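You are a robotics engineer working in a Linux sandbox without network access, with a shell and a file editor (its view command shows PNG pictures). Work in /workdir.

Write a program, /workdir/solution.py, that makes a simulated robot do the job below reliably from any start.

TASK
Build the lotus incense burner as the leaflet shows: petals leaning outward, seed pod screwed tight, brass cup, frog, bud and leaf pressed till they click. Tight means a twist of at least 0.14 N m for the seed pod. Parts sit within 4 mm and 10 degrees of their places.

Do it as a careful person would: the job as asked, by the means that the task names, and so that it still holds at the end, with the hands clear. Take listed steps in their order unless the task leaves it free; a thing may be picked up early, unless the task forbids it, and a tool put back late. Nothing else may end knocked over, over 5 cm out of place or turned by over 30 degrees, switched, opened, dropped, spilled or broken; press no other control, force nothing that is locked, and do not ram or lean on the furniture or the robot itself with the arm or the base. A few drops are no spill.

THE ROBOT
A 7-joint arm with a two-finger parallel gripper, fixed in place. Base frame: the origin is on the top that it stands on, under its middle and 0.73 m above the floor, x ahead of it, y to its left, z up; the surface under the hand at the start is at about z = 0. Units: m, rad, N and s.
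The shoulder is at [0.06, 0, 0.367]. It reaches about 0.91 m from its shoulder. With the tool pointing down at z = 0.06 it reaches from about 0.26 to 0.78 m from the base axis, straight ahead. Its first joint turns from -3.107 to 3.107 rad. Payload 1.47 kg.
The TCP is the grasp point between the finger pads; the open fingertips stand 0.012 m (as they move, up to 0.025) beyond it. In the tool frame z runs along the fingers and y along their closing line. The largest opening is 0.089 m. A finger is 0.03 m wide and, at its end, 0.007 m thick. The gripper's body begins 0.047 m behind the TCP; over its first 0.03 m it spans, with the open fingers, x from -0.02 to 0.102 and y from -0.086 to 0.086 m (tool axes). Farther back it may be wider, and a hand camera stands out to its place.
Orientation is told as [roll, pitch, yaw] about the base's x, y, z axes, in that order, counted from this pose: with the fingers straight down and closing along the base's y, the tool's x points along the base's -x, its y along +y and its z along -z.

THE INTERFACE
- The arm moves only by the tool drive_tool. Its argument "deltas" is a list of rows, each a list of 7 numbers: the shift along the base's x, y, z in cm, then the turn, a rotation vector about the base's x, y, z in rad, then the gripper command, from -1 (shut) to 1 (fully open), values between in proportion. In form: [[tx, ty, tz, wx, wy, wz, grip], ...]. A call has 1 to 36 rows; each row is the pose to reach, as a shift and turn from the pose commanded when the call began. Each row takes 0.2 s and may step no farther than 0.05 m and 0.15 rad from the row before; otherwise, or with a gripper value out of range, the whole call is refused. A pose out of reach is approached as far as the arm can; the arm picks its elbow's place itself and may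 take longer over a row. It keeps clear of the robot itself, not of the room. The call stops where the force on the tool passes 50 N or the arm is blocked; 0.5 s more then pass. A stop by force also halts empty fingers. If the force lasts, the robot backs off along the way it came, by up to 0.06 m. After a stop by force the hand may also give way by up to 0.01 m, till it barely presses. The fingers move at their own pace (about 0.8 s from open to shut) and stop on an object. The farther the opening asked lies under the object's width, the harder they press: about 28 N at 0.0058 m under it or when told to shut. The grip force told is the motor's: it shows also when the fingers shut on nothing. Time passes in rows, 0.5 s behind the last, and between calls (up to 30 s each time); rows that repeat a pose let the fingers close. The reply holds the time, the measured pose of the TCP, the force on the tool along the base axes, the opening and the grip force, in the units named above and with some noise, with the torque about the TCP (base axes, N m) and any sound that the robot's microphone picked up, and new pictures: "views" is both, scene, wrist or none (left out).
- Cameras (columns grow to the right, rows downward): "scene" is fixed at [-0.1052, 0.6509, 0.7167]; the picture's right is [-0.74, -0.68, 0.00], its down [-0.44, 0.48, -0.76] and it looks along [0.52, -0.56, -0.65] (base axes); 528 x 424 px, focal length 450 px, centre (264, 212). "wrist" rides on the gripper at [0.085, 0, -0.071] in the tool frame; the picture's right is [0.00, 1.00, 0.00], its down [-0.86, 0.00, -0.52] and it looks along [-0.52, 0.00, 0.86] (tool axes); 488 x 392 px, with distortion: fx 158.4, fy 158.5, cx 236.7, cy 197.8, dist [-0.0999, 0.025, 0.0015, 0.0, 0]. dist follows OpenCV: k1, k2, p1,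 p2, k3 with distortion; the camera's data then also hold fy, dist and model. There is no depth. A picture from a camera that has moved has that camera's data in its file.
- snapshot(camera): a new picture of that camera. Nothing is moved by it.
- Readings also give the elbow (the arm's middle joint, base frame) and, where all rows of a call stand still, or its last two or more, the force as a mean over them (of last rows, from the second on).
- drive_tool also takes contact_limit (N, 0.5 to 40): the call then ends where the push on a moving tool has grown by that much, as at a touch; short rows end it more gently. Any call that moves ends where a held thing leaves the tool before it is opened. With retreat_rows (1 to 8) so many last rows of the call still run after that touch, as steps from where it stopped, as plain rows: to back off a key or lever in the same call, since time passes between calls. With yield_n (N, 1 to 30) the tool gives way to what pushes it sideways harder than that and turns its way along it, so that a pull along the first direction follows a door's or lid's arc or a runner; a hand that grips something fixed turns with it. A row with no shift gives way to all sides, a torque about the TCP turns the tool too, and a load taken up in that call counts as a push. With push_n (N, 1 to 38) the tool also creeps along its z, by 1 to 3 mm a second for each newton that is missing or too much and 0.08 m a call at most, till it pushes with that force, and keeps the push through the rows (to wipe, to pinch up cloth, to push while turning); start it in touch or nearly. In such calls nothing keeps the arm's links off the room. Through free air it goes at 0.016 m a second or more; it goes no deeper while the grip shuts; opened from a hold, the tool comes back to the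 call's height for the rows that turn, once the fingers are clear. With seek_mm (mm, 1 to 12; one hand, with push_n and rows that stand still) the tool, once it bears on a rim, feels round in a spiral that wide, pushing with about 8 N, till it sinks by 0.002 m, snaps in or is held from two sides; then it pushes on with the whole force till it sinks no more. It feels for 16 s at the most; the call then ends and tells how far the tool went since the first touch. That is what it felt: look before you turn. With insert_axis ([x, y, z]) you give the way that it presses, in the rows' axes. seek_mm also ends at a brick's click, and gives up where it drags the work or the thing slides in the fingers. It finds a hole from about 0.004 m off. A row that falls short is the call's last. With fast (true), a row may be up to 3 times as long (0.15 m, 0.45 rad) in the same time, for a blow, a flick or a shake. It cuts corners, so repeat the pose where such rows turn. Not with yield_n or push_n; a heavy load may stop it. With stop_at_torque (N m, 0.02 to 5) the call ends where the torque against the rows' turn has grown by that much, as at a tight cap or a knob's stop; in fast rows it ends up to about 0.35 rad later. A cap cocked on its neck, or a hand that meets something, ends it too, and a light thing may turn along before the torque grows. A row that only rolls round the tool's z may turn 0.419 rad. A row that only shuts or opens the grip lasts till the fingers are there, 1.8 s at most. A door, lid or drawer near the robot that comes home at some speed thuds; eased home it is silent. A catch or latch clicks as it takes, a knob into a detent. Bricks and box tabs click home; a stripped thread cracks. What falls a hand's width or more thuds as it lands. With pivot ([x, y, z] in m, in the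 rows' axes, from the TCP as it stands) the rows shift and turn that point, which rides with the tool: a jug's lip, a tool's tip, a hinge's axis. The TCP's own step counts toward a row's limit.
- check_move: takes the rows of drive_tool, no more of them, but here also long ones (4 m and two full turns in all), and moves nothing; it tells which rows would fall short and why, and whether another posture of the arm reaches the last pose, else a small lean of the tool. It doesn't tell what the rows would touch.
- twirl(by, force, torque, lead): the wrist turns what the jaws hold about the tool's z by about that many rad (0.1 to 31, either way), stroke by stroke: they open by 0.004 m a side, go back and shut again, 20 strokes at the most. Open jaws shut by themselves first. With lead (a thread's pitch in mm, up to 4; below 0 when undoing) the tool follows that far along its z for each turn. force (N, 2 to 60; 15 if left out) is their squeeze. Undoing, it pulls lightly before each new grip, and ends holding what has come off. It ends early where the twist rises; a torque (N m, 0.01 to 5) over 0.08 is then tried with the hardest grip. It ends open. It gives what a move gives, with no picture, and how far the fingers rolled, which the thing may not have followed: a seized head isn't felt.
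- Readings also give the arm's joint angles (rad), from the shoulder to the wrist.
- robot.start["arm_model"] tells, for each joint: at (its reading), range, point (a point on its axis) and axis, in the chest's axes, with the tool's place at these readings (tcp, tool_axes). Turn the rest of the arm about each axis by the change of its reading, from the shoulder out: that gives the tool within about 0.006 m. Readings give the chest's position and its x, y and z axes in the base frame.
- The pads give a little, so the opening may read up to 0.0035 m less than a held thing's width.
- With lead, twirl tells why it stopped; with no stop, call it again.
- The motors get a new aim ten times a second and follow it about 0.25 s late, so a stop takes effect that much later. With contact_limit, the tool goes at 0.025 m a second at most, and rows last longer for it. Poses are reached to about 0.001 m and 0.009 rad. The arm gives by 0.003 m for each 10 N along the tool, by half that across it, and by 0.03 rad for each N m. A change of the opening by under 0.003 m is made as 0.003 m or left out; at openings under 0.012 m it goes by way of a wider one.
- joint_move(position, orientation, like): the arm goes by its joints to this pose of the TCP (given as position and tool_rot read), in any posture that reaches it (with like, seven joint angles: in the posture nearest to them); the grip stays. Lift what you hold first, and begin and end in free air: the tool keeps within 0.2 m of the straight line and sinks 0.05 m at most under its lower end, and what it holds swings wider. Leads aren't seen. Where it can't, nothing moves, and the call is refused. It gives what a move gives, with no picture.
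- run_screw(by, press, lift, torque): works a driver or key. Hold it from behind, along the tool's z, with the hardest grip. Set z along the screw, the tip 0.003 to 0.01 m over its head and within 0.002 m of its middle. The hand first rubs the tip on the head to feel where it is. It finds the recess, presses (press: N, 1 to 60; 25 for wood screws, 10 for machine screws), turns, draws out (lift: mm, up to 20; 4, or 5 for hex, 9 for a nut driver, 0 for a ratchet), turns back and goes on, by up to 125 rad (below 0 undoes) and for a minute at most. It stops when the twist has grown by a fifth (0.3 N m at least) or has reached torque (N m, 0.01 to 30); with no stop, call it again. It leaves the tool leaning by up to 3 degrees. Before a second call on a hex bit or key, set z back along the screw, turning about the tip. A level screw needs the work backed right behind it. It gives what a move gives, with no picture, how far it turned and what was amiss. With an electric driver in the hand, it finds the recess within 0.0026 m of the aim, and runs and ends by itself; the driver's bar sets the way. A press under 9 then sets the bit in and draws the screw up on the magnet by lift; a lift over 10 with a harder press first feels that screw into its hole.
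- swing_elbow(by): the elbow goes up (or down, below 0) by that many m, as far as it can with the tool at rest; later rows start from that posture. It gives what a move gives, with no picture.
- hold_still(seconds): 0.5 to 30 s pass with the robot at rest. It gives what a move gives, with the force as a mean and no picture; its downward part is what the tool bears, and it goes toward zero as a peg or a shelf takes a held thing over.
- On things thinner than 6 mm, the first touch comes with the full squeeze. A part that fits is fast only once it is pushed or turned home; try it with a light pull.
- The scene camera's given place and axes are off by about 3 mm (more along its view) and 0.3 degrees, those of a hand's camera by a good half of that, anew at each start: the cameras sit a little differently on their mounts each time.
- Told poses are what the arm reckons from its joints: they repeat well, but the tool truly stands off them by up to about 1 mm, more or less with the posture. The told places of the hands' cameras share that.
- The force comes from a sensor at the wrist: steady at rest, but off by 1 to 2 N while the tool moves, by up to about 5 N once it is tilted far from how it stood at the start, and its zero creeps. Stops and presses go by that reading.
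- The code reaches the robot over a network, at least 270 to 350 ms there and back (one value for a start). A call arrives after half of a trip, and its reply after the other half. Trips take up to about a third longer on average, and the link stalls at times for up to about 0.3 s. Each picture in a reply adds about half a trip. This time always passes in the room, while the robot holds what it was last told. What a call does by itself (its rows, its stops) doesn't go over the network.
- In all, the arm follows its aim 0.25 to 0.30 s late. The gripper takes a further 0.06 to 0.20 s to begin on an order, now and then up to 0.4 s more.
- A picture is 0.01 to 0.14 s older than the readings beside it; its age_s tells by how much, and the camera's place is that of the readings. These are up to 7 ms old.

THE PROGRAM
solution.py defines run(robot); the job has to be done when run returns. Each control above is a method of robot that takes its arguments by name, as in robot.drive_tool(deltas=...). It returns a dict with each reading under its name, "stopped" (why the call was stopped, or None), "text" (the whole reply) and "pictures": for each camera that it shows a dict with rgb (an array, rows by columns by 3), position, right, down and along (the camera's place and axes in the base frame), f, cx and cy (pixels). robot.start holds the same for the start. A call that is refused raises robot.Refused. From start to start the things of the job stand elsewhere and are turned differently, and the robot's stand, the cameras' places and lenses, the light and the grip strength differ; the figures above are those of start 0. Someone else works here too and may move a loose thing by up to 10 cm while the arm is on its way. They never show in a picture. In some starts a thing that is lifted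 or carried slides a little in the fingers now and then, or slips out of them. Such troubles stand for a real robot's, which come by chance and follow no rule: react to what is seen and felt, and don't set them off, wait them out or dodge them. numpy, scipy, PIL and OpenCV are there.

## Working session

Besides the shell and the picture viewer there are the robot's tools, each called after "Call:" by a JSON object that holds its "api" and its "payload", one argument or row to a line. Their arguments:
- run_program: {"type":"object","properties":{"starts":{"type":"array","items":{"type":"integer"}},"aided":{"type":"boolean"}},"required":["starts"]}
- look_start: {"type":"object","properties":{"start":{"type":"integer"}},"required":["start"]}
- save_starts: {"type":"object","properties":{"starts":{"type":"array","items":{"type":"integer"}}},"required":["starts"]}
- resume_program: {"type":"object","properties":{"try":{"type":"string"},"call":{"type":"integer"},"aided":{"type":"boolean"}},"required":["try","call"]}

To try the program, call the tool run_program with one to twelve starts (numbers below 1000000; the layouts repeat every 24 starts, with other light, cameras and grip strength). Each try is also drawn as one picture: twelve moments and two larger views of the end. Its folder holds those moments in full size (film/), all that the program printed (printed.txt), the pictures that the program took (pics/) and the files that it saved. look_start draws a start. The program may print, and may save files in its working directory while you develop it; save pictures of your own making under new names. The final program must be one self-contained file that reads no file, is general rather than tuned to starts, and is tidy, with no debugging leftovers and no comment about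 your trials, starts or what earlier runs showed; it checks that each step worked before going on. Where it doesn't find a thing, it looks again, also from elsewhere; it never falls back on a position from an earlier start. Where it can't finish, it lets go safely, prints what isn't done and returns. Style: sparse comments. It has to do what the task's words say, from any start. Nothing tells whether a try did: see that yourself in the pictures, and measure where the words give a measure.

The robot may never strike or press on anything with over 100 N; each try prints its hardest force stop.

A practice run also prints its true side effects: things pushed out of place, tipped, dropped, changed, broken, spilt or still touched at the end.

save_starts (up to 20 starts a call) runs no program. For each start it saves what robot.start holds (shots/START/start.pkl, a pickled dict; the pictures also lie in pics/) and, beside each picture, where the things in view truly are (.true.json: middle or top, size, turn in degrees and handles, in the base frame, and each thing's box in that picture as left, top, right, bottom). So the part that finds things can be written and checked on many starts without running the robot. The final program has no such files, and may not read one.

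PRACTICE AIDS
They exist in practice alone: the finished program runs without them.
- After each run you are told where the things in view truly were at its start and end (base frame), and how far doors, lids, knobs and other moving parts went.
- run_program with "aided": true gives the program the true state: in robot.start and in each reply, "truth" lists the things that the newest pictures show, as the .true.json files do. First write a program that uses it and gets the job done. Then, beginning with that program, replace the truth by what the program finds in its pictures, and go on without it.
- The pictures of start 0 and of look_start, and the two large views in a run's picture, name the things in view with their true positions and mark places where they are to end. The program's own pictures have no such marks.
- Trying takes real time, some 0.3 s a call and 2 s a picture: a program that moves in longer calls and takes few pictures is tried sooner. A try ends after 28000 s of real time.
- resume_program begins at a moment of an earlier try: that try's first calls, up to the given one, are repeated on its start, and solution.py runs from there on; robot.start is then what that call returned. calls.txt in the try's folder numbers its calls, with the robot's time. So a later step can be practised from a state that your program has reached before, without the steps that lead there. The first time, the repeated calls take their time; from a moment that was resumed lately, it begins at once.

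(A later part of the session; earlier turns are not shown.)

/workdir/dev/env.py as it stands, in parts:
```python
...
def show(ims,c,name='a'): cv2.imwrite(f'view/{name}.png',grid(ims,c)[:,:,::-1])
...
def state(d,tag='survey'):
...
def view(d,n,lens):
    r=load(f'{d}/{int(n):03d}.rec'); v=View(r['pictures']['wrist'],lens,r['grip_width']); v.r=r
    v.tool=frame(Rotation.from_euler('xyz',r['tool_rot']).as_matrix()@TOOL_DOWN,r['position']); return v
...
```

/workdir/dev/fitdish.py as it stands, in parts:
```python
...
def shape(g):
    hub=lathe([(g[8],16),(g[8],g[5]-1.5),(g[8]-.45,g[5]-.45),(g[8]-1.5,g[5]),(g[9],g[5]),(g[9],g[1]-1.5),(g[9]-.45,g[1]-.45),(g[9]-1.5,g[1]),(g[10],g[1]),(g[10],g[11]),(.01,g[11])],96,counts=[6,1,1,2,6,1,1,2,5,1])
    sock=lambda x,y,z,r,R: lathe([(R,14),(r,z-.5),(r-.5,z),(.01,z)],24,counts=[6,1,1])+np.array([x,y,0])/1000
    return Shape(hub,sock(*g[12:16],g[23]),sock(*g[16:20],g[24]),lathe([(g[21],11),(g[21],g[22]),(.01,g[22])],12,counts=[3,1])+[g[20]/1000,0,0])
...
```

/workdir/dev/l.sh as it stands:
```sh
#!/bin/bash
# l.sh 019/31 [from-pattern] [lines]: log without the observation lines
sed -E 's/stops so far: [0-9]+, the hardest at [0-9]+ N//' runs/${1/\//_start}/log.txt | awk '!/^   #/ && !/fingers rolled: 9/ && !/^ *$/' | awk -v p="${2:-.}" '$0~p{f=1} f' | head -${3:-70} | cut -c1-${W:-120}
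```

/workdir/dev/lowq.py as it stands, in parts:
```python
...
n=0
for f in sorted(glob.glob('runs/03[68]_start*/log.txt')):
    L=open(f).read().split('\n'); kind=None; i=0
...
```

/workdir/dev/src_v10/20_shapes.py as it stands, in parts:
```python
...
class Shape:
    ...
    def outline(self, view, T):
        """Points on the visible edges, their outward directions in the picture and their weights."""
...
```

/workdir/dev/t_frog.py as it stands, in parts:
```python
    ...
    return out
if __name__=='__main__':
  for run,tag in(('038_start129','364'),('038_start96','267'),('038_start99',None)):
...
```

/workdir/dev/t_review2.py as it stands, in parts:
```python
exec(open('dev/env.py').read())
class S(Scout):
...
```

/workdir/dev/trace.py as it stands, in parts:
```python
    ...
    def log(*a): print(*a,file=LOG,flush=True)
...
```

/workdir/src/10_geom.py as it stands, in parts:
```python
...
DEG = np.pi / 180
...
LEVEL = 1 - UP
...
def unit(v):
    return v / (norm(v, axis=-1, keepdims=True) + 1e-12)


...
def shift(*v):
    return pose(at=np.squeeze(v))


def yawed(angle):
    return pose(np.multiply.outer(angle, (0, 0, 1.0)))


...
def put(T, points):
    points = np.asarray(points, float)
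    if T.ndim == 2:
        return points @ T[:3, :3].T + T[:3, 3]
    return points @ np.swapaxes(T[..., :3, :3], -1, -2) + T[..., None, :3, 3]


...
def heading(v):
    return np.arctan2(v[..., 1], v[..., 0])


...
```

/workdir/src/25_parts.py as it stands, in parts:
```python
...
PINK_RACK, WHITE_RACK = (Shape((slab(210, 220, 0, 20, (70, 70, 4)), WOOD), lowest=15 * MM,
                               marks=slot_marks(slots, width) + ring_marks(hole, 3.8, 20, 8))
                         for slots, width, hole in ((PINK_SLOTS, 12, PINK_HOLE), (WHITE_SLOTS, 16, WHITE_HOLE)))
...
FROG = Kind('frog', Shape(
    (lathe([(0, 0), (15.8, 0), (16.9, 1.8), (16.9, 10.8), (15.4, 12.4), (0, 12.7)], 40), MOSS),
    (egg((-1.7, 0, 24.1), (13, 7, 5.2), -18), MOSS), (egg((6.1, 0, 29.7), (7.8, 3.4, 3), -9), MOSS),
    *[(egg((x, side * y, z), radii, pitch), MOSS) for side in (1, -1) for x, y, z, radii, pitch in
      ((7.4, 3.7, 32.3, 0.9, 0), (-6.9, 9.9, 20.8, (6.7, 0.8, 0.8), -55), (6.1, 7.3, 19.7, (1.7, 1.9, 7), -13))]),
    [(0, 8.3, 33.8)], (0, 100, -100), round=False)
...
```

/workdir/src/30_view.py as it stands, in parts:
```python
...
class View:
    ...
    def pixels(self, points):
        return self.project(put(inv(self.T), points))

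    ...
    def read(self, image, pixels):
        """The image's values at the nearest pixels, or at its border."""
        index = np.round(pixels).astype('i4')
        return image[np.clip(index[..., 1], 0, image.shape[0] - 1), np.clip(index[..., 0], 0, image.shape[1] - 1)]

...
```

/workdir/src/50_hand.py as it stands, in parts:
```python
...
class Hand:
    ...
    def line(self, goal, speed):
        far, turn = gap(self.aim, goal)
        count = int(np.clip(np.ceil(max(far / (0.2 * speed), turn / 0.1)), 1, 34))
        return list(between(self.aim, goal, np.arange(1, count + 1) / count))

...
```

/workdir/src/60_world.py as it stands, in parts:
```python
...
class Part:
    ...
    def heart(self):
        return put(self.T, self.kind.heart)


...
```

Call:
{"api": "run_program", "payload": {
  "starts": [98,103,104,129,106,88,90,91,94,101,96,97]
}}

```text
start 98: the program ran to its end; ended at 256 s after 114 calls; force stops 0; side effects: none; picture: runs/040_start98/film.png
truly, at the start (base frame, m): lotus leaf dish middle [0.213, -0.242, 0.028], turned -135.0 degrees; small pink petal middle [-0.181, -0.258, 0.005], turned 134.0 degrees; small pink petal middle [0.202, -0.451, 0.005], turned -19.0 degrees; small pink petal middle [0.071, -0.582, 0.005], turned -73.0 degrees; small pink petal middle [0.202, -0.58, 0.005], turned -38.0 degrees; small pink petal middle [-0.055, -0.546, 0.005], turned 131.0 degrees; large white petal middle [0.186, 0.083, 0.006], turned 48.0 degrees; large white petal middle [0.311, 0.173, 0.006], turned -98.0 degrees; large white petal middle [0.201, -0.005, 0.006], turned 176.0 degrees; large white petal middle [0.502, -0.173, 0.006], turned -178.0 degrees; large white petal middle [0.374, -0.08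, 0.037], turned -45.0 degrees; incense cone middle [0.269, -0.388, 0.017], turned -58.0 degrees; seed pod middle [0.094, -0.43, 0.041], turned 45.0 degrees; brass incense cup middle [0.155, -0.53, 0.01], turned -6.0 degrees; lotus bud middle [0.014, -0.51, 0.066], turned -135.0 degrees; lotus leaf middle [0.639, -0.139, 0.015], turned -64.0 degrees
truly, at the end (base frame, m): lotus leaf dish middle [0.213, -0.242, 0.028], turned -135.0 degrees; small pink petal middle [-0.181, -0.258, 0.005], turned 134.0 degrees; small pink petal middle [0.202, -0.451, 0.005], turned -19.0 degrees; small pink petal middle [0.071, -0.582, 0.005], turned -73.0 degrees; small pink petal middle [0.215, -0.619, 0.005], turned -14.0 degrees; small pink petal middle [0.001, -0.616, 0.005], turned 133.0 degrees; large white petal middle [0.186, 0.083, 0.006], turned 48.0 degrees; large white petal middle [0.311, 0.173, 0.006], turned -98.0 degrees; large white petal middle [0.201, -0.005, 0.006], turned 176.0 degrees; large white petal middle [0.502, -0.173, 0.006], turned -178.0 degrees; large white petal middle [0.374, -0.08, 0.037], turned -45.0 degrees; incense cone middle [0.269, -0.388, 0.017], turned -58.0 degrees; seed pod middle [0.094, -0.43, 0.041], turned 45.0 degrees; brass incense cup middle [0.155, -0.529, 0.01], turned -5.0 degrees; lotus bud middle [0.014, -0.51, 0.066], turned -135.0 degrees; lotus leaf middle [0.639, -0.139, 0.015], turned -64.0 degrees

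start 103: the program ran to its end; ended at 145 s after 66 calls; force stops 0; side effects: none; picture: runs/040_start103/film.png
truly, at the start (base frame, m): lotus leaf dish middle [0.287, 0.198, 0.028], turned -90.0 degrees; small pink petal middle [0.361, -0.289, 0.005], turned -138.0 degrees; small pink petal middle [0.312, -0.211, 0.005], turned -162.0 degrees; small pink petal middle [0.531, -0.211, 0.005], turned 8.0 degrees; small pink petal middle [0.235, -0.215, 0.004], turned 167.0 degrees; small pink petal middle [0.442, -0.036, 0.005], turned -97.0 degrees; large white petal middle [0.106, 0.508, 0.006], turned 102.0 degrees; large white petal middle [0.259, 0.449, 0.037], turned -1.0 degrees; large white petal middle [0.1, 0.39, 0.006], turned 51.0 degrees; large white petal middle [0.541, 0.53, 0.006], turned 31.0 degrees; large white petal middle [0.333, 0.411, 0.037], turned -1.0 degrees; incense cone middle [0.453, -0.13, 0.017], turned -156.0 degrees; seed pod middle [0.356, -0.017, 0.041], turned 84.0 degrees; brass incense cup middle [0.439, 0.296, 0.01], turned 78.0 degrees; lotus bud middle [0.345, -0.13, 0.066], turned -96.0 degrees; lotus leaf middle [0.396, 0.517, 0.05], turned -91.0 degrees
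truly, at the end (base frame, m): lotus leaf dish middle [0.287, 0.198, 0.028], turned -90.0 degrees; small pink petal middle [0.361, -0.289, 0.005], turned -138.0 degrees; small pink petal middle [0.34, -0.224, 0.005], turned -135.0 degrees; small pink petal middle [0.531, -0.211, 0.005], turned 8.0 degrees; small pink petal middle [0.235, -0.215, 0.004], turned 167.0 degrees; small pink petal middle [0.442, -0.036, 0.005], turned -97.0 degrees; large white petal middle [0.106, 0.508, 0.006], turned 102.0 degrees; large white petal middle [0.259, 0.449, 0.037], turned -1.0 degrees; large white petal middle [0.1, 0.39, 0.006], turned 51.0 degrees; large white petal middle [0.541, 0.53, 0.006], turned 31.0 degrees; large white petal middle [0.333, 0.411, 0.037], turned -1.0 degrees; incense cone middle [0.453, -0.13, 0.017], turned -156.0 degrees; seed pod middle [0.356, -0.017, 0.041], turned 84.0 degrees; brass incense cup middle [0.439, 0.296, 0.01], turned 78.0 degrees; lotus bud middle [0.345, -0.13, 0.066], turned -96.0 degrees; lotus leaf middle [0.396, 0.517, 0.05], turned -91.0 degrees

start 104: the program ran to its end; ended at 193 s after 84 calls; force stops 0; side effects: none; picture: runs/040_start104/film.png
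truly, at the start (base frame, m): lotus leaf dish middle [0.319, 0.119, 0.028], turned -92.0 degrees; small pink petal middle [0.325, -0.267, 0.005], turned 24.0 degrees; small pink petal middle [0.238, -0.135, 0.039], turned 0.0 degrees; small pink petal middle [0.511, -0.221, 0.005], turned -28.0 degrees; small pink petal middle [0.404, -0.295, 0.005], turned 29.0 degrees; small pink petal middle [0.292, -0.375, 0.005], turned -87.0 degrees; large white petal middle [0.47, 0.42, 0.006], turned 173.0 degrees; large white petal middle [0.352, 0.527, 0.006], turned -9.0 degrees; large white petal middle [0.108, 0.453, 0.006], turned -112.0 degrees; large white petal middle [0.485, 0.484, 0.006], turned -72.0 degrees; large white petal middle [0.321, 0.358, 0.037], turned 0.0 degrees; incense cone middle [0.443, -0.122, 0.017], turned -107.0 degrees; seed pod middle [0.378, -0.075, 0.041], turned 90.0 degrees; brass incense cup middle [0.45, -0.083, 0.01], turned -180.0 degrees; lotus bud middle [0.378, -0.188, 0.066], turned -90.0 degrees; lotus leaf middle [0.093, 0.358, 0.016], turned -102.0 degrees
truly, at the end (base frame, m): lotus leaf dish middle [0.319, 0.119, 0.028], turned -92.0 degrees; small pink petal middle [0.325, -0.267, 0.005], turned 24.0 degrees; small pink petal middle [0.238, -0.135, 0.039], turned 0.0 degrees; small pink petal middle [0.511, -0.221, 0.005], turned -28.0 degrees; small pink petal middle [0.404, -0.295, 0.005], turned 29.0 degrees; small pink petal middle [0.292, -0.375, 0.005], turned -87.0 degrees; large white petal middle [0.47, 0.42, 0.006], turned 173.0 degrees; large white petal middle [0.421, 0.546, 0.006], turned 19.0 degrees; large white petal middle [0.108, 0.453, 0.006], turned -112.0 degrees; large white petal middle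 [0.485, 0.484, 0.006], turned -72.0 degrees; large white petal middle [0.321, 0.358, 0.037], turned 0.0 degrees; incense cone middle [0.443, -0.122, 0.017], turned -107.0 degrees; seed pod middle [0.378, -0.075, 0.041], turned 90.0 degrees; brass incense cup middle [0.45, -0.083, 0.01], turned -180.0 degrees; lotus bud middle [0.378, -0.188, 0.066], turned -90.0 degrees; lotus leaf middle [0.093, 0.358, 0.016], turned -102.0 degrees

start 129: the program ran to its end; ended at 565 s after 224 calls; force stops 0; side effects: none; picture: runs/040_start129/film.png
truly, at the start (base frame, m): lotus leaf dish middle [0.269, 0.04, 0.028], turned -93.0 degrees; small pink petal middle [0.524, -0.269, 0.005], turned -141.0 degrees; small pink petal middle [0.418, -0.332, 0.005], turned 21.0 degrees; small pink petal middle [0.335, -0.333, 0.024], turned 127.0 degrees; small pink petal middle [0.067, -0.347, 0.005], turned -101.0 degrees; small pink petal middle [0.379, -0.266, 0.005], turned 152.0 degrees; large white petal middle [0.232, 0.416, 0.021], turned -66.0 degrees; large white petal middle [0.04, 0.418, 0.006], turned 165.0 degrees; large white petal middle [0.271, 0.332, 0.037], turned 0.0 degrees; large white petal middle [0.441, 0.343, 0.006], turned 12.0 degrees; incense cone middle [0.397, -0.2, 0.017], turned -138.0 degrees; seed pod middle [0.319, -0.168, 0.041], turned 86.0 degrees; brass incense cup middle [0.446, -0.364, 0.01], turned -101.0 degrees; lotus bud middle [0.311, -0.281, 0.066], turned -94.0 degrees; lotus leaf middle [0.333, 0.365, 0.05], turned -90.0 degrees; burner frog middle [0.333, 0.24, 0.036], turned -90.0 degrees
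truly, at the end (base frame, m): lotus leaf dish middle [0.303, 0.052, 0.028], turned -94.0 degrees; small pink petal middle [0.524, -0.269, 0.005], turned -141.0 degrees; small pink petal middle [0.418, -0.332, 0.005], turned 21.0 degrees; small pink petal middle [0.335, -0.333, 0.024], turned 127.0 degrees; small pink petal middle [0.067, -0.347, 0.005], turned -101.0 degrees; small pink petal middle [0.379, -0.266, 0.005], turned 152.0 degrees; large white petal middle [0.232, 0.416, 0.021], turned -66.0 degrees; large white petal middle [0.04, 0.418, 0.006], turned 165.0 degrees; large white petal middle [0.271, 0.332, 0.037], turned 0.0 degrees; large white petal middle [0.441, 0.343, 0.006], turned 12.0 degrees; incense cone middle [0.397, -0.2, 0.017], turned -138.0 degrees; seed pod middle [0.303, 0.052, 0.062], turned 161.0 degrees; brass incense cup middle [0.446, -0.364, 0.01], turned -101.0 degrees; lotus bud middle [0.311, -0.281, 0.066], turned -94.0 degrees; lotus leaf middle [0.333, 0.365, 0.05], turned -90.0 degrees; burner frog middle [0.215, 0.059, 0.027], turned -96.0 degrees

start 106: the program ran to its end; ended at 125 s after 54 calls; force stops 0; side effects: none; picture: runs/040_start106/film.png
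truly, at the start (base frame, m): lotus leaf dish middle [0.34, 0.184, 0.028], turned -85.0 degrees; small pink petal middle [0.31, -0.254, 0.005], turned -144.0 degrees; small pink petal middle [0.238, -0.085, 0.039], turned 0.0 degrees; small pink petal middle [0.169, -0.19, 0.005], turned -118.0 degrees; small pink petal middle [0.491, -0.043, 0.005], turned 136.0 degrees; small pink petal middle [0.551, -0.143, 0.005], turned 71.0 degrees; large white petal middle [0.246, 0.519, 0.037], turned 0.0 degrees; large white petal middle [0.032, 0.463, 0.006], turned 86.0 degrees; large white petal middle [0.065, 0.345, 0.006], turned -24.0 degrees; large white petal middle [0.321, 0.482, 0.037], turned 0.0 degrees; large white petal middle [0.321, 0.408, 0.037], turned 0.0 degrees; incense cone middle [0.495, -0.142, 0.017], turned 17.0 degrees; seed pod middle [0.378, -0.025, 0.041], turned 90.0 degrees; brass incense cup middle [0.458, -0.05, 0.01], turned 80.0 degrees; lotus bud middle [0.378, -0.138, 0.066], turned -90.0 degrees; lotus leaf middle [0.475, 0.496, 0.015], turned -113.0 degrees
truly, at the end (base frame, m): lotus leaf dish middle [0.34, 0.184, 0.028], turned -85.0 degrees; small pink petal middle [0.31, -0.254, 0.005], turned -144.0 degrees; small pink petal middle [0.238, -0.085, 0.039], turned 0.0 degrees; small pink petal middle [0.169, -0.19, 0.005], turned -118.0 degrees; small pink petal middle [0.511, -0.06, 0.005], turned 135.0 degrees; small pink petal middle [0.551, -0.143, 0.005], turned 71.0 degrees; large white petal middle [0.246, 0.519, 0.037], turned 0.0 degrees; large white petal middle [0.321, 0.482, 0.037], turned 0.0 degrees; large white petal middle [0.321, 0.408, 0.037], turned 0.0 degrees; incense cone middle [0.495, -0.142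, 0.017], turned 17.0 degrees; seed pod middle [0.378, -0.025, 0.041], turned 90.0 degrees; brass incense cup middle [0.458, -0.05, 0.01], turned 80.0 degrees; lotus bud middle [0.378, -0.138, 0.066], turned -90.0 degrees; lotus leaf middle [0.475, 0.496, 0.015], turned -113.0 degrees; burner frog middle [0.383, 0.39, 0.036], turned -90.0 degrees; petal rack middle [0.303, -0.085, 0.01], turned -90.0 degrees

start 88: the program ran to its end; ended at 166 s after 72 calls; force stops 0; side effects: none; picture: runs/040_start88/film.png
truly, at the start (base frame, m): lotus leaf dish middle [0.32, 0.183, 0.028], turned -96.0 degrees; small pink petal middle [0.21, -0.009, 0.039], turned -2.0 degrees; small pink petal middle [0.477, -0.067, 0.005], turned 148.0 degrees; small pink petal middle [0.38, -0.25, 0.005], turned 35.0 degrees; small pink petal middle [0.227, -0.267, 0.005], turned -132.0 degrees; small pink petal middle [0.456, -0.101, 0.006], turned 68.0 degrees; large white petal middle [0.1, 0.338, 0.006], turned -127.0 degrees; large white petal middle [0.246, 0.445, 0.037], turned 0.0 degrees; large white petal middle [0.013, 0.376, 0.006], turned 157.0 degrees; large white petal middle [0.498, 0.517, 0.006], turned -152.0 degrees; large white petal middle [0.321, 0.408, 0.037], turned 0.0 degrees; incense cone middle [0.432, -0.084, 0.017], turned -35.0 degrees; seed pod middle [0.349, -0.022, 0.041], turned 88.0 degrees; brass incense cup middle [0.412, -0.035, 0.01], turned -87.0 degrees; lotus bud middle [0.345, -0.135, 0.066], turned -92.0 degrees; lotus leaf middle [0.383, 0.515, 0.05], turned -90.0 degrees
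truly, at the end (base frame, m): lotus leaf dish middle [0.32, 0.183, 0.028], turned -96.0 degrees; small pink petal middle [0.21, -0.009, 0.039], turned -2.0 degrees; small pink petal middle [0.51, -0.055, 0.005], turned -172.0 degrees; small pink petal middle [0.38, -0.25, 0.005], turned 35.0 degrees; small pink petal middle [0.227, -0.267, 0.005], turned -132.0 degrees; small pink petal middle [0.472, -0.117, 0.005], turned 24.0 degrees; large white petal middle [0.1, 0.338, 0.006], turned -127.0 degrees; large white petal middle [0.246, 0.445, 0.037], turned 0.0 degrees; large white petal middle [0.013, 0.376, 0.006], turned 157.0 degrees; large white petal middle [0.498, 0.517, 0.006], turned -152.0 degrees; large white petal middle [0.321, 0.408, 0.037], turned 0.0 degrees; incense cone middle [0.432, -0.084, 0.017], turned -35.0 degrees; seed pod middle [0.349, -0.022, 0.041], turned 88.0 degrees; brass incense cup middle [0.412, -0.035, 0.01], turned -87.0 degrees; lotus bud middle [0.345, -0.135, 0.066], turned -92.0 degrees; lotus leaf middle [0.383, 0.515, 0.05], turned -90.0 degrees

start 90: the program ran to its end; ended at 155 s after 67 calls; force stops 0; side effects: none; picture: runs/040_start90/film.png
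truly, at the start (base frame, m): lotus leaf dish middle [0.313, 0.178, 0.028], turned -88.0 degrees; small pink petal middle [0.275, -0.27, 0.005], turned -3.0 degrees; small pink petal middle [0.252, -0.184, 0.024], turned 128.0 degrees; small pink petal middle [0.308, -0.051, 0.039], turned 0.0 degrees; small pink petal middle [0.515, -0.126, 0.005], turned 110.0 degrees; large white petal middle [0.113, 0.528, 0.006], turned 127.0 degrees; large white petal middle [0.253, 0.581, 0.006], turned 161.0 degrees; large white petal middle [0.119, 0.289, 0.006], turned -86.0 degrees; large white petal middle [0.321, 0.482, 0.037], turned 0.0 degrees; large white petal middle [0.468, 0.453, 0.006], turned 63.0 degrees; incense cone middle [0.461, 0.265, 0.017], turned 36.0 degrees; seed pod middle [0.378, -0.025, 0.041], turned 90.0 degrees; brass incense cup middle [0.533, -0.092, 0.01], turned 35.0 degrees; lotus bud middle [0.378, -0.138, 0.066], turned -90.0 degrees; lotus leaf middle [0.56, 0.469, 0.015], turned -24.0 degrees; burner frog middle [0.383, 0.39, 0.036], turned -90.0 degrees
truly, at the end (base frame, m): lotus leaf dish middle [0.313, 0.178, 0.028], turned -88.0 degrees; small pink petal middle [0.275, -0.27, 0.005], turned -3.0 degrees; small pink petal middle [0.252, -0.184, 0.024], turned 128.0 degrees; small pink petal middle [0.308, -0.051, 0.039], turned 0.0 degrees; small pink petal middle [0.515, -0.126, 0.005], turned 110.0 degrees; large white petal middle [0.113, 0.528, 0.006], turned 127.0 degrees; large white petal middle [0.161, 0.616, 0.006], turned 141.0 degrees; large white petal middle [0.119, 0.289, 0.006], turned -86.0 degrees; large white petal middle [0.321, 0.482, 0.037], turned 0.0 degrees; large white petal middle [0.468, 0.453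, 0.006], turned 63.0 degrees; incense cone middle [0.461, 0.265, 0.017], turned 36.0 degrees; seed pod middle [0.378, -0.025, 0.041], turned 90.0 degrees; brass incense cup middle [0.533, -0.092, 0.01], turned 35.0 degrees; lotus bud middle [0.378, -0.138, 0.066], turned -90.0 degrees; lotus leaf middle [0.56, 0.469, 0.015], turned -24.0 degrees; burner frog middle [0.383, 0.39, 0.036], turned -90.0 degrees

start 91: the program ran to its end; ended at 204 s after 85 calls; force stops 0; side effects: none; picture: runs/040_start91/film.png
truly, at the start (base frame, m): lotus leaf dish middle [0.288, 0.113, 0.028], turned -91.0 degrees; small pink petal middle [0.224, -0.275, 0.004], turned 127.0 degrees; small pink petal middle [0.401, -0.25, 0.022], turned 99.0 degrees; small pink petal middle [0.484, -0.213, 0.005], turned -4.0 degrees; small pink petal middle [0.453, -0.034, 0.005], turned -71.0 degrees; large white petal middle [0.188, 0.435, 0.006], turned 67.0 degrees; large white petal middle [0.067, 0.278, 0.006], turned 73.0 degrees; large white petal middle [0.211, 0.523, 0.006], turned 25.0 degrees; large white petal middle [0.335, 0.415, 0.037], turned -3.0 degrees; large white petal middle [0.524, 0.367, 0.006], turned -81.0 degrees; incense cone middle [0.459, 0.257, 0.017], turned -134.0 degrees; seed pod middle [0.378, -0.075, 0.041], turned 90.0 degrees; brass incense cup middle [0.464, 0.032, 0.01], turned 64.0 degrees; lotus bud middle [0.378, -0.188, 0.066], turned -90.0 degrees; lotus leaf middle [0.398, 0.444, 0.05], turned -93.0 degrees; burner frog middle [0.391, 0.319, 0.036], turned -93.0 degrees
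truly, at the end (base frame, m): lotus leaf dish middle [0.288, 0.113, 0.028], turned -91.0 degrees; small pink petal middle [0.224, -0.275, 0.004], turned 127.0 degrees; small pink petal middle [0.484, -0.213, 0.005], turned -4.0 degrees; small pink petal middle [0.453, -0.034, 0.005], turned -71.0 degrees; large white petal middle [0.149, 0.351, 0.006], turned 59.0 degrees; large white petal middle [0.067, 0.278, 0.006], turned 73.0 degrees; large white petal middle [0.153, 0.508, 0.006], turned 50.0 degrees; large white petal middle [0.335, 0.415, 0.037], turned -3.0 degrees; large white petal middle [0.524, 0.367, 0.006], turned -81.0 degrees; incense cone middle [0.459, 0.257, 0.017], turned -134.0 degrees; seed pod middle [0.378, -0.075, 0.041], turned 90.0 degrees; brass incense cup middle [0.464, 0.032, 0.01], turned 64.0 degrees; lotus bud middle [0.378, -0.188, 0.066], turned -90.0 degrees; lotus leaf middle [0.398, 0.444, 0.05], turned -93.0 degrees; burner frog middle [0.391, 0.319, 0.036], turned -93.0 degrees; bamboo spout middle [0.251, 0.575, 0.068], turned 0.0 degrees

start 94: the program ran to its end; ended at 655 s after 267 calls; force stops 0; side effects: none; picture: runs/040_start94/film.png
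truly, at the start (base frame, m): lotus leaf dish middle [0.299, -0.107, 0.028], turned -131.0 degrees; small pink petal middle [0.316, -0.344, 0.005], turned -12.0 degrees; small pink petal middle [0.154, -0.529, 0.005], turned -53.0 degrees; small pink petal middle [0.025, -0.312, 0.039], turned -45.0 degrees; small pink petal middle [-0.027, -0.375, 0.005], turned -109.0 degrees; small pink petal middle [-0.076, -0.402, 0.005], turned 139.0 degrees; large white petal middle [0.47, 0.281, 0.006], turned -178.0 degrees; large white petal middle [0.574, -0.054, 0.006], turned 46.0 degrees; large white petal middle [0.683, -0.066, 0.006], turned 19.0 degrees; large white petal middle [0.679, 0.066, 0.006], turned -78.0 degrees; large white petal middle [0.48, 0.026, 0.037], turned -45.0 degrees; incense cone middle [0.241, -0.476, 0.017], turned -177.0 degrees; seed pod middle [0.214, -0.32, 0.041], turned 45.0 degrees; brass incense cup middle [0.034, -0.438, 0.01], turned 178.0 degrees; lotus bud middle [0.134, -0.4, 0.066], turned -135.0 degrees; lotus leaf middle [0.38, 0.114, 0.025], turned 171.0 degrees
truly, at the end (base frame, m): lotus leaf dish middle [0.314, -0.11, 0.028], turned -132.0 degrees; small pink petal middle [0.316, -0.344, 0.005], turned -12.0 degrees; small pink petal middle [0.154, -0.529, 0.005], turned -53.0 degrees; small pink petal middle [0.025, -0.312, 0.039], turned -45.0 degrees; small pink petal middle [-0.027, -0.375, 0.005], turned -109.0 degrees; small pink petal middle [-0.076, -0.402, 0.005], turned 139.0 degrees; large white petal middle [0.61, -0.05, 0.006], turned 32.0 degrees; large white petal middle [0.683, -0.066, 0.006], turned 19.0 degrees; large white petal middle [0.698, 0.015, 0.006], turned -118.0 degrees; incense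 cone middle [0.241, -0.476, 0.017], turned -177.0 degrees; seed pod middle [0.314, -0.11, 0.062], turned 85.0 degrees; brass incense cup middle [0.034, -0.438, 0.01], turned 178.0 degrees; lotus bud middle [0.134, -0.4, 0.066], turned -135.0 degrees; lotus leaf middle [0.38, 0.114, 0.025], turned 171.0 degrees; burner frog middle [0.248, -0.051, 0.027], turned -130.0 degrees; petal rack middle [0.494, 0.065, 0.01], turned -135.0 degrees

start 101: the program ran to its end; ended at 265 s after 124 calls; force stops 0; side effects: none; picture: runs/040_start101/film.png
truly, at the start (base frame, m): lotus leaf dish middle [0.319, 0.182, 0.028], turned -90.0 degrees; small pink petal middle [0.34, -0.247, 0.005], turned -17.0 degrees; small pink petal middle [0.45, -0.123, 0.005], turned -120.0 degrees; small pink petal middle [0.17, -0.134, 0.005], turned 62.0 degrees; small pink petal middle [0.471, -0.157, 0.005], turned -154.0 degrees; large white petal middle [0.241, 0.56, 0.023], turned -83.0 degrees; large white petal middle [0.246, 0.445, 0.037], turned 0.0 degrees; large white petal middle [0.295, 0.338, 0.024], turned 100.0 degrees; large white petal middle [0.118, 0.462, 0.006], turned -46.0 degrees; large white petal middle [0.152, 0.317, 0.006], turned -3.0 degrees; incense cone middle [0.473, 0.11, 0.017], turned -137.0 degrees; seed pod middle [0.378, -0.025, 0.041], turned 90.0 degrees; brass incense cup middle [0.459, 0.001, 0.01], turned 54.0 degrees; lotus bud middle [0.378, -0.138, 0.066], turned -90.0 degrees; lotus leaf middle [0.583, 0.463, 0.015], turned 62.0 degrees; burner frog middle [0.383, 0.39, 0.036], turned -90.0 degrees
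truly, at the end (base frame, m): lotus leaf dish middle [0.319, 0.182, 0.028], turned -90.0 degrees; small pink petal middle [0.45, -0.123, 0.005], turned -120.0 degrees; small pink petal middle [0.161, -0.215, 0.005], turned 78.0 degrees; small pink petal middle [0.164, -0.098, 0.005], turned 74.0 degrees; small pink petal middle [0.471, -0.157, 0.005], turned -154.0 degrees; large white petal middle [0.241, 0.56, 0.023], turned -83.0 degrees; large white petal middle [0.246, 0.445, 0.037], turned 0.0 degrees; large white petal middle [0.295, 0.338, 0.024], turned 100.0 degrees; large white petal middle [0.118, 0.462, 0.006], turned -46.0 degrees; large white petal middle [0.152, 0.317, 0.006], turned -3.0 degrees; incense cone middle [0.473, 0.11, 0.017], turned -137.0 degrees; seed pod middle [0.378, -0.025, 0.041], turned 90.0 degrees; brass incense cup middle [0.459, 0.001, 0.01], turned 54.0 degrees; lotus bud middle [0.378, -0.138, 0.066], turned -90.0 degrees; lotus leaf middle [0.583, 0.463, 0.015], turned 62.0 degrees; burner frog middle [0.383, 0.39, 0.036], turned -90.0 degrees

start 96: the program ran to its end; ended at 651 s after 264 calls; force stops 0; side effects: none; picture: runs/040_start96/film.png
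truly, at the start (base frame, m): lotus leaf dish middle [0.285, 0.035, 0.028], turned -92.0 degrees; small pink petal middle [0.374, -0.119, 0.022], turned -92.0 degrees; small pink petal middle [0.584, -0.316, 0.005], turned -101.0 degrees; small pink petal middle [0.37, -0.376, 0.005], turned 119.0 degrees; small pink petal middle [0.308, -0.201, 0.039], turned 0.0 degrees; small pink petal middle [0.439, -0.228, 0.005], turned -142.0 degrees; large white petal middle [0.238, 0.396, 0.024], turned -74.0 degrees; large white petal middle [0.158, 0.318, 0.006], turned 6.0 degrees; large white petal middle [0.549, 0.294, 0.006], turned 15.0 degrees; large white petal middle [0.321, 0.332, 0.037], turned 0.0 degrees; large white petal middle [0.525, 0.394, 0.006], turned 175.0 degrees; incense cone middle [0.528, -0.327, 0.017], turned -54.0 degrees; seed pod middle [0.378, -0.175, 0.041], turned 90.0 degrees; lotus bud middle [0.378, -0.288, 0.066], turned -90.0 degrees; lotus leaf middle [0.406, 0.329, 0.026], turned 152.0 degrees; burner frog middle [0.383, 0.24, 0.036], turned -90.0 degrees
truly, at the end (base frame, m): lotus leaf dish middle [0.318, 0.045, 0.028], turned -93.0 degrees; small pink petal middle [0.374, -0.119, 0.022], turned -92.0 degrees; small pink petal middle [0.37, -0.376, 0.005], turned 119.0 degrees; small pink petal middle [0.308, -0.201, 0.039], turned 0.0 degrees; small pink petal middle [0.439, -0.228, 0.005], turned -142.0 degrees; large white petal middle [0.232, 0.358, 0.026], turned -97.0 degrees; large white petal middle [0.158, 0.318, 0.006], turned 6.0 degrees; large white petal middle [0.549, 0.294, 0.006], turned 15.0 degrees; large white petal middle [0.321, 0.332, 0.037], turned 0.0 degrees; large white petal middle [0.525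, 0.394, 0.006], turned 175.0 degrees; seed pod middle [0.318, 0.045, 0.062], turned 101.0 degrees; lotus bud middle [0.378, -0.288, 0.066], turned -90.0 degrees; lotus leaf middle [0.406, 0.33, 0.026], turned 85.0 degrees; burner frog middle [0.231, 0.05, 0.027], turned 109.0 degrees; petal rack middle [0.303, 0.295, 0.01], turned -90.0 degrees; petal rack middle [0.303, -0.235, 0.01], turned -90.0 degrees

start 97: the program ran to its end; ended at 364 s after 165 calls; force stops 0; side effects: none; picture: runs/040_start97/film.png
truly, at the start (base frame, m): lotus leaf dish middle [0.305, -0.109, 0.028], turned -131.0 degrees; small pink petal middle [0.086, -0.18, 0.039], turned -45.0 degrees; small pink petal middle [0.254, -0.269, 0.005], turned -52.0 degrees; small pink petal middle [0.186, -0.429, 0.005], turned -131.0 degrees; small pink petal middle [-0.096, -0.245, 0.005], turned -33.0 degrees; small pink petal middle [0.128, -0.423, 0.005], turned 75.0 degrees; large white petal middle [0.401, 0.286, 0.006], turned -156.0 degrees; large white petal middle [0.339, 0.27, 0.006], turned 107.0 degrees; large white petal middle [0.556, -0.042, 0.006], turned -34.0 degrees; large white petal middle [0.662, -0.069, 0.006], turned -16.0 degrees; seed pod middle [0.179, -0.285, 0.041], turned 45.0 degrees; brass incense cup middle [0.251, -0.299, 0.01], turned 49.0 degrees; lotus bud middle [0.099, -0.365, 0.066], turned -135.0 degrees; lotus leaf middle [0.564, 0.093, 0.05], turned -135.0 degrees; burner frog middle [0.476, 0.005, 0.036], turned -135.0 degrees; bamboo spout middle [0.549, 0.264, 0.068], turned -45.0 degrees
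truly, at the end (base frame, m): lotus leaf dish middle [0.305, -0.109, 0.028], turned -131.0 degrees; small pink petal middle [0.086, -0.18, 0.039], turned -45.0 degrees; small pink petal middle [0.248, -0.258, 0.005], turned -58.0 degrees; small pink petal middle [0.186, -0.429, 0.005], turned -131.0 degrees; small pink petal middle [-0.096, -0.245, 0.005], turned -33.0 degrees; small pink petal middle [0.128, -0.423, 0.005], turned 75.0 degrees; large white petal middle [0.322, 0.285, 0.006], turned 118.0 degrees; large white petal middle [0.185, 0.133, 0.006], turned 10.0 degrees; large white petal middle [0.556, -0.042, 0.006], turned -34.0 degrees; large white petal middle [0.662, -0.069, 0.006], turned -16.0 degrees; seed pod middle [0.179, -0.285, 0.041], turned 45.0 degrees; brass incense cup middle [0.251, -0.299, 0.01], turned 49.0 degrees; lotus bud middle [0.099, -0.365, 0.066], turned -135.0 degrees; burner frog middle [0.476, 0.005, 0.036], turned -135.0 degrees; petal rack middle [0.458, 0.1, 0.01], turned -135.0 degrees; tube holder middle [0.61, 0.203, 0.018], turned -135.0 degrees
```

```bash
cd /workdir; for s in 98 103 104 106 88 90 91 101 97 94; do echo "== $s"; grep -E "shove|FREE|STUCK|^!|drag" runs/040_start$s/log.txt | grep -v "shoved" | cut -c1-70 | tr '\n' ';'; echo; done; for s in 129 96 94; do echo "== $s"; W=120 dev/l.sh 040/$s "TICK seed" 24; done
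```

```text
== 98
! shove ('44,-57,0', 20);! shove ('14,-52,0', 30);FREE 2 [1.2 0.7];! shove None;! drag 62,-81,0;FREE 1 [0.3 0.6];
== 103
! shove ('36,-21,0', 0);FREE 1 [1.2 inf];FREE 0 [inf 0.5];
== 104
FREE 0 [inf 1.2];! shove ('48,0,0', 20);! shove ('41,11,0', 10);FREE 2 [1.3 inf];
== 106
! shove None;! drag 25,-25,0;FREE 1 [0.7 1.5];
== 88
! shove ('64,-17,0', 10);! shove ('-5,42,0', 10);FREE 2 [0.8 1.7];
== 90
FREE 0 [inf 0.4];! shove ('-113,15,0', 30);FREE 1 [0.4 inf];
== 91
FREE 0 [inf 0.4];! shove ('-37,-89,0', 10);FREE 1 [0.3 inf];! shove ('-70,-19,0', 30);FREE 1 [0.4 inf];
== 101
FREE 0 [inf 1.3];FREE 0 [inf 0.7];! shove ('0,42,0', 30);! shove ('5,42,0', 20);! drag 7,17,0;! shove ('5,42,0', 30);STUCK;
== 97
! shove ('-21,36,0', 10);! shove ('52,-40,0', 0);! drag 44,-18,0;! shove ('38,-29,0', 0);STUCK;! shove ('-21,36,0', 0);FREE 1 [0.5 inf];! shove ('51,-67,0', 40);FREE 1 [0.5 inf];
== 94
! shove ('16,-39,0', 40);! setback the white petal has moved;! #17 forgot white petal 673,91,9 t52 y-78;! setback the white petal is not where it was;! shove ('-78,32,0', 10);! shove ('89,-89,0', 0);STUCK;! shove ('39,16,0', 0);FREE 1 [0.2 inf];
== 129
TICK seed pod #53 c178 t463
#56 c183 t473 frog 333,239,20 t1 y-178 m0.71 v2
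  plan 0.4 dish 214,57,12 t0 y176 lean 22 22 pad 7,0,22  in 1s
  held #59 w33.6 s0.30 7.3,1.5,22.1 1,-0,1
  seated #66 s0.53 m0.72/0.71 0.0,0.4,0.0 r 0.3,-0.2,-2.4
#67 c213 t534 frog 215,58,12 t0 y174 m0.72 v2
  down #68 lean 10 part -0.4,0.9,-0.1 r -0.2,0.3,-4.2
    press 3 218.9,55.1,41.9 F 1,-0,-0
     heard: snap
    press 14 218.3,55.3,40.7 F 0,0,1
TICK frog #68 c225 t565
end 564.9
== 96
TICK seed pod #46 c159 t421
#49 c163 t428 frog 383,240,20 t2 y-11 m0.83 v2
  plan 1.6 dish 230,50,12 t0 y177 lean 9 7 pad -4,-0,22  out 1s
  held #52 w34.1 s0.20 -4.2,0.3,21.9 -5,-3,3
  refused 472,211,263 > 374,169,233 q -3,-21,16,265,-216,-36,146
  seated #63 s0.52 m0.59/0.65 0.6,0.7,-1.0 r -0.6,-1.3,-2.3
#64 c201 t509 frog 230,49,11 t0 y164 m0.65 v2
  plan 2.7 dish 230,49,12 t0 y177 lean 30 30 pad -10,0,22  out 1s
  held #67 w33.7 s0.71 -10.3,-0.2,21.2 1,-1,-0
  seated #74 s0.58 m0.65/0.64 0.1,0.5,-0.9 r 3.4,2.5,-1.1
#75 c228 t567 frog 230,49,11 t4 y176 m0.65 v2
  confirm #76 0.9,-0.5,0.0
  down #76 lean 20 part 1.0,0.0,-1.0 r 1.9,-1.4,1.2
    press 3 238.1,55.0,46.8 F 0,0,1
    press 14 239.1,55.5,46.2 F -0,-0,5
    press 26 242.2,56.3,44.9 F 0,0,2
    press 40 245.6,57.5,43.4 F -0,0,5
! #76 c242 advance the frog does not click
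  seated #78 s0.58 m0.64/0.65 -0.0,0.6,1.8 r -0.5,-3.3,2.9
#79 c251 t620 frog 230,49,14 t3 y180 m0.64 v2
  down #80 lean 10 part 0.3,0.3,2.3 r -1.0,-5.0,5.2
    press 3 232.7,52.7,44.2 F -0,0,2
     heard: snap
    press 14 233.3,53.4,43.1 F -0,0,1
== 94
TICK seed pod #52 c191 t489
  seated #54 s0.85 m0.79/0.86 0.1,-0.1,1.6 r -0.3,0.8,-0.3
#55 c195 t499 frog 510,-30,20 t4 y144 m0.81 v2
  plan 0.8 dish 247,-50,12 t0 y138 lean 25 23 pad 7,0,22  in 1s
  held #58 w33.5 s0.32 6.3,0.1,21.6 2,-2,-1
  seated #65 s0.62 m0.75/0.76 0.1,0.6,-0.5 r -0.5,1.0,-10.6
#66 c225 t561 frog 248,-51,12 t1 y128 m0.75 v2
  plan 2.0 dish 248,-50,12 t0 y138 lean 21 23 pad 7,-0,22  in 1s
  held #69 w34.0 s0.27 7.0,-0.4,21.6 3,-1,-1
  seated #76 s0.60 m0.73/0.75 0.1,-0.1,-0.1 r -1.1,-0.1,-0.8
#77 c256 t625 frog 248,-50,12 t1 y137 m0.73 v2
  down #78 lean 20 part 0.5,-0.2,0.2 r -1.9,-2.0,-0.5
    press 3 256.5,-53.7,39.8 F 1,-0,-1
     heard: snap
    press 14 256.5,-54.0,38.6 F 0,-0,-1
TICK frog #78 c268 t655
end 655.2
```

```bash
cd /workdir && export OMP_NUM_THREADS=1; sed -n 60,112p src/25_parts.py | grep -n -i -B1 -A12 "frog" | head -50; cat > dev/frogv.py <<'EOF'
exec(open('dev/env.py').read())
import re
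ims=[]
for d in sorted(glob.glob('runs/03[68]_start*')+glob.glob('runs/040_start*')):
    L=[l for l in open(d+'/log.txt') if re.match(r'#\d+ c\d+ t\d+ frog',l)]
    if not L: continue
    n=int(L[0][1:].split()[0]); W,K=state(d,f'{n:03d}'); p=[p for p in W.parts if p.kind is FROG][0]
    rack=[r for r in W.racks if r.shape is WHITE_RACK][0]; rel=inv(rack.T)@p.T
    row=[]
    for i in (n-2,n-1):
        v=view(d,i,W.lens); im=np.clip(v.rgb*(135/W.lens.light),0,255).astype('u1'); u,w=v.pixels(p.heart[None])[0]; k=26
        M=np.array([[60/k,0,60-u*60/k],[0,60/k,60-w*60/k]]); im=cv2.warpAffine(im,M,(120,120),flags=cv2.INTER_CUBIC)
        a=v.pixels(put(p.T,[(0.03,0,0.015),(0.04,0,0.015)]))*60/k+M[:,2]; cv2.line(im,tuple(a[0].astype(int).tolist()),tuple(a[1].astype(int).tolist()),(255,0,0),2); row.append(im)
    im=np.hstack(row); cv2.putText(im,f'{d[6:8]}/{d[14:]} y{heading(rel[:3,0])/DEG:.0f} {L[0].split()[-2]}',(2,12),0,.45,(255,255,0),1); ims.append(im)
show(ims,5)
EOF
python dev/frogv.py
```

```text
35-    (lathe([(0, 0), (6.2, 0), (5.9, 18.6), (3.3, 26.9), (1, 33.5), (0, 34)], 24, 1.5), BROWN)), [(0, 16, 12)], (0, 90))
36:FROG = Kind('frog', Shape(
37-    (lathe([(0, 0), (15.8, 0), (16.9, 1.8), (16.9, 10.8), (15.4, 12.4), (0, 12.7)], 40), MOSS),
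38-    (egg((-1.7, 0, 24.1), (13, 7, 5.2), -18), MOSS), (egg((6.1, 0, 29.7), (7.8, 3.4, 3), -9), MOSS),
39-    *[(egg((x, side * y, z), radii, pitch), MOSS) for side in (1, -1) for x, y, z, radii, pitch in
40-      ((7.4, 3.7, 32.3, 0.9, 0), (-6.9, 9.9, 20.8, (6.7, 0.8, 0.8), -55), (6.1, 7.3, 19.7, (1.7, 1.9, 7), -13))]),
41-    [(0, 8.3, 33.8)], (0, 100, -100), round=False)
42-BUD = Kind('bud', Shape(
43-    (lathe([(0, 87.5), (7.7, 88.2), (11.9, 92.8), (13.1, 99.5), (12, 105.9), (8.8, 114.1), (1.4, 123), (0, 123.2)]),
44-     PINK), (lathe([(0, 0), (2.3, 0), (3, 87.5)], 16, 2.5), BRASS)), [(0, 99, 26), (0, 55, 5.6)], (84,), 17)
45-LEAF = Kind('leaf', Shape(
46-    (lathe([(0, 74.6), (3.7, 74.6), (22.4, 79.6), (26.9, 83), (27.2, 88), (26.5, 91), (0, 90)], 48), GREEN),
47-    (lathe([(0, 0), (2.7, 0), (3.1, 9), (3.7, 74.6)], 16, 2.5), BRASS)),
48-    [(0, 86, 54), (0, 45, 6.8)], (74, 180), 17)
```

View /workdir/view/a.png

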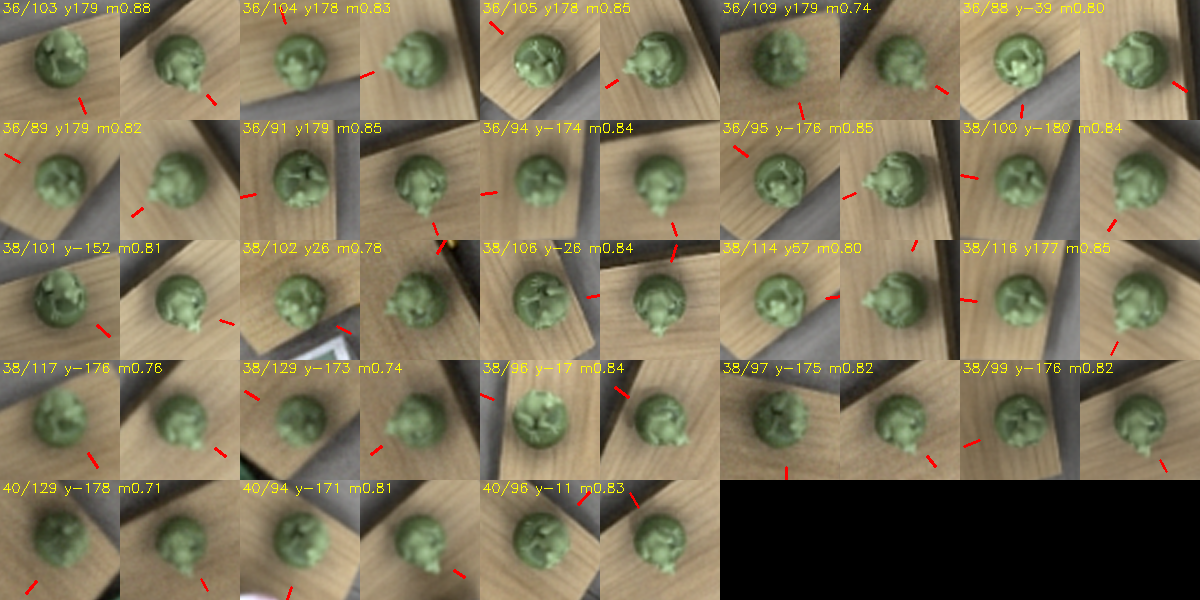

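```bash
cd /workdir && export OMP_NUM_THREADS=1; sed -n 1,75p src/20_shapes.py; sed -n 238,252p src/30_view.py; cat > dev/frogd.py <<'EOF'
exec(open('dev/env.py').read())
import re
def frogsets():
    for d in sorted(glob.glob('runs/03[0168]_start*')+glob.glob('runs/040_start*')):
        if not os.path.exists(d+'/log.txt'): continue
        L=[l for l in open(d+'/log.txt') if re.match(r'#\d+ c\d+ t\d+ frog',l)]
        if not L: continue
        n=int(L[0][1:].split()[0]); W,K=state(d,f'{n:03d}'); p=[p for p in W.parts if p.kind is FROG][0]
        rack=[r for r in W.racks if r.shape is WHITE_RACK][0]; rel=inv(rack.T)@p.T
        if abs(rel[2,3]-.02)>.004 or norm(rel[:2,3]-(.08,-.055))>.012: continue
        yield d,n,W,p,shift(p.T[:3,3]*LEVEL+(0,0,.02))@yawed(heading(rack.T[:3,0])+np.pi)
def crop(v,at,k,size=150):
    im=np.clip(v.rgb*(135/v.lens.light),0,255).astype('u1'); u,w=v.pixels(at[None])[0]; s=size/2/k
    M=np.array([[s,0,size/2-u*s],[0,s,size/2-w*s]]); return cv2.warpAffine(im,M,(size,size),flags=cv2.INTER_CUBIC),M
if __name__=='__main__':
    ims=[]
    for d,n,W,p,T in list(frogsets())[-14::3]:
        for i in range(n-2,n+3):
            v=view(d,i,W.lens); at=put(T,FROG.heart); k=.032*158/norm(v.T[:3,3]-at); im,M=crop(v,at,k,200)
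            pts=FROG.shape.outline(v,T)[0]
            for q in v.pixels(put(T,pts))*M[0,0]+M[:,2]: im[int(np.clip(q[1],0,199)),int(np.clip(q[0],0,199))]=(255,0,0)
            cv2.putText(im,f'{d[14:]} {norm(v.T[:3,3]-at)*1000:.0f} e{np.degrees(np.arcsin(unit(v.T[:3,3]-at)[2])):.0f}',(2,12),0,.45,(255,255,0),1); ims.append(im)
    show(ims,5)
EOF
python dev/frogd.py
```

```text
# ---------------------------------------------------------------- shapes (sizes given in mm)

def lathe(profile, sides=32, step=2.0, at=(0, 0)):
    """Mesh of rings from (radius, height) pairs that run from the bottom upward."""
    profile = np.array(profile, float)
    rings = np.vstack([profile[:1]] + [np.linspace(a, b, int(np.ceil(norm(b - a) / step)) + 1)[1:]
                                       for a, b in zip(profile, profile[1:])])
    radius = np.maximum(rings[:, :1], 0.01) * (1 + (np.pi / sides) ** 2 / 3)
    return (polar(np.arange(sides) * 2 * np.pi / sides, radius, rings[:, 1:]) + (*at, 0)) * MM


def slab(thick, wide, low, high, counts=(3, 7, 7), bevel=0.4):
    x, y = thick / 2, wide / 2
    half = np.vstack([np.linspace((x, bevel - y), (x, y - bevel), counts[1] + 1),
                      np.linspace((x - bevel, y), (bevel - x, y), counts[0] + 1)])
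    ring = np.vstack([half, -half])
    inset = ring * (1 - bevel / x, 1 - bevel / y)
    rings = [ring * 0.01, inset] + [ring] * (counts[2] + 1) + [inset, ring * 0.01]
    heights = np.r_[low, low, np.linspace(low + bevel, high - bevel, counts[2] + 1), high, high]
    return np.array([np.c_[r, np.full(len(r), z)] for r, z in zip(rings, heights)]) * MM


def egg(centre, radii, pitch=0.0):
    angles = np.linspace(0, np.pi, 11)
    ball = lathe(np.c_[np.sin(angles), -np.cos(angles)], 16)
    return put(shift(np.multiply(centre, MM)) @ pitched(pitch * DEG), ball * radii)


def blade(lean, length, bow, half_width, hollow, thick):
    """A petal's blade, from tables along its length; it leans toward +x."""
    s = np.r_[0, np.linspace(0, 1, 29), 1]
    stations = (0, 0.07, 0.2, 0.4, 0.6, 0.8, 0.93, 1)
    bow, half_width, hollow, thick = (CubicSpline(stations, row)(s)[:, None]
                                      for row in (bow, half_width, hollow, thick))
    around, ends = (np.arange(28) + 0.5) * np.pi / 14, np.r_[0.02, np.ones(29), 0.02][:, None]
    across, side = np.sin(around) * ends, np.sign(np.cos(around)) * np.abs(np.cos(around)) ** 0.6 * ends
    along = length[0] + (length[1] - length[0]) * s[:, None] + 0 * across
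    mesh = np.stack([bow - hollow * across ** 2 + thick / 2 * side, half_width * across, along], -1)
    return put(pitched(lean * DEG), mesh * MM)


def spots(faces, count):
    """An even choice of faces (middle, normal, area, paint), each standing for the area around it."""
    keys = np.hstack([faces[:, :3] / np.sqrt(faces[:, 6].sum()), 0.12 * faces[:, 3:6]])
    far, owner, chosen = np.full(len(faces), np.inf), np.zeros(len(faces), int), []
    for k in range(count):
        chosen.append(far.argmax())
        new = norm(keys - keys[chosen[-1]], axis=1)
        owner[new < far], far = k, np.minimum(far, new)
    area = np.bincount(owner, faces[:, 6], count)
    mean = np.stack([np.bincount(owner, faces[:, 6] * column, count) for column in faces[:, :6].T], 1)
    return np.c_[mean / (area[:, None] + 1e-12), area / 2, faces[chosen, 7]]


class Shape:
    """Ring meshes, each with its paint; marks are the rims of holes in upward faces, with normals into the hole."""

    def __init__(self, *pieces, marks=None, lowest=-1.0, tint=None):
        self.lowest, self.paints = lowest, [paint for _, paint in pieces]
        self.meshes = [mesh for mesh, _ in pieces]
        edges, faces = [], []
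        for mesh, paint in pieces:
            beside = np.roll(mesh, -1, 1)
            area = np.cross(beside[:-1] - mesh[1:], beside[1:] - mesh[:-1])
            normal = unit(area * 1e6)
            for a, b, left, right in ((mesh[1:-1], beside[1:-1], normal[:-1], normal[1:]),
                                      (mesh[:-1], mesh[1:], np.roll(normal, 1, 1), normal)):
                edges.append(np.stack([(a + b) / 2, b - a, left, right], -2).reshape(-1, 4, 3))
            middle = (mesh[:-1] + mesh[1:] + beside[:-1] + beside[1:]) / 4
            faces.append(np.dstack([middle, normal, norm(area, axis=-1), np.full(area.shape[:2], paint)]))
        self.middle, self.span, self.left, self.right = np.vstack(edges).transpose(1, 0, 2)
        self.spots = np.vstack([spots(f.reshape(-1, 8), 70 if i == 0 else 30) for i, f in enumerate(faces)])
        self.spots[70:, 6] *= 2
        if tint:
            paint, low, high = tint
def is_yellow(points, views):
    """Whether what looks like brass at the points is too bright for it."""
    brass, yellow = (sum(v.read(v.paint(paint), v.pixels(points)).sum() for v in views) for paint in (BRASS, YELLOW))
    return yellow > 0.4 * brass


def drawn(view, things):
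    mask = np.zeros(view.rgb.shape[:2], 'u1')
    for shape, T in things:
        if put(inv(view.T) @ T, shape.centre)[2] > 0.04:
            shape.draw(view, T, mask)
    return mask


def halo(shape, T, view, covers):
```

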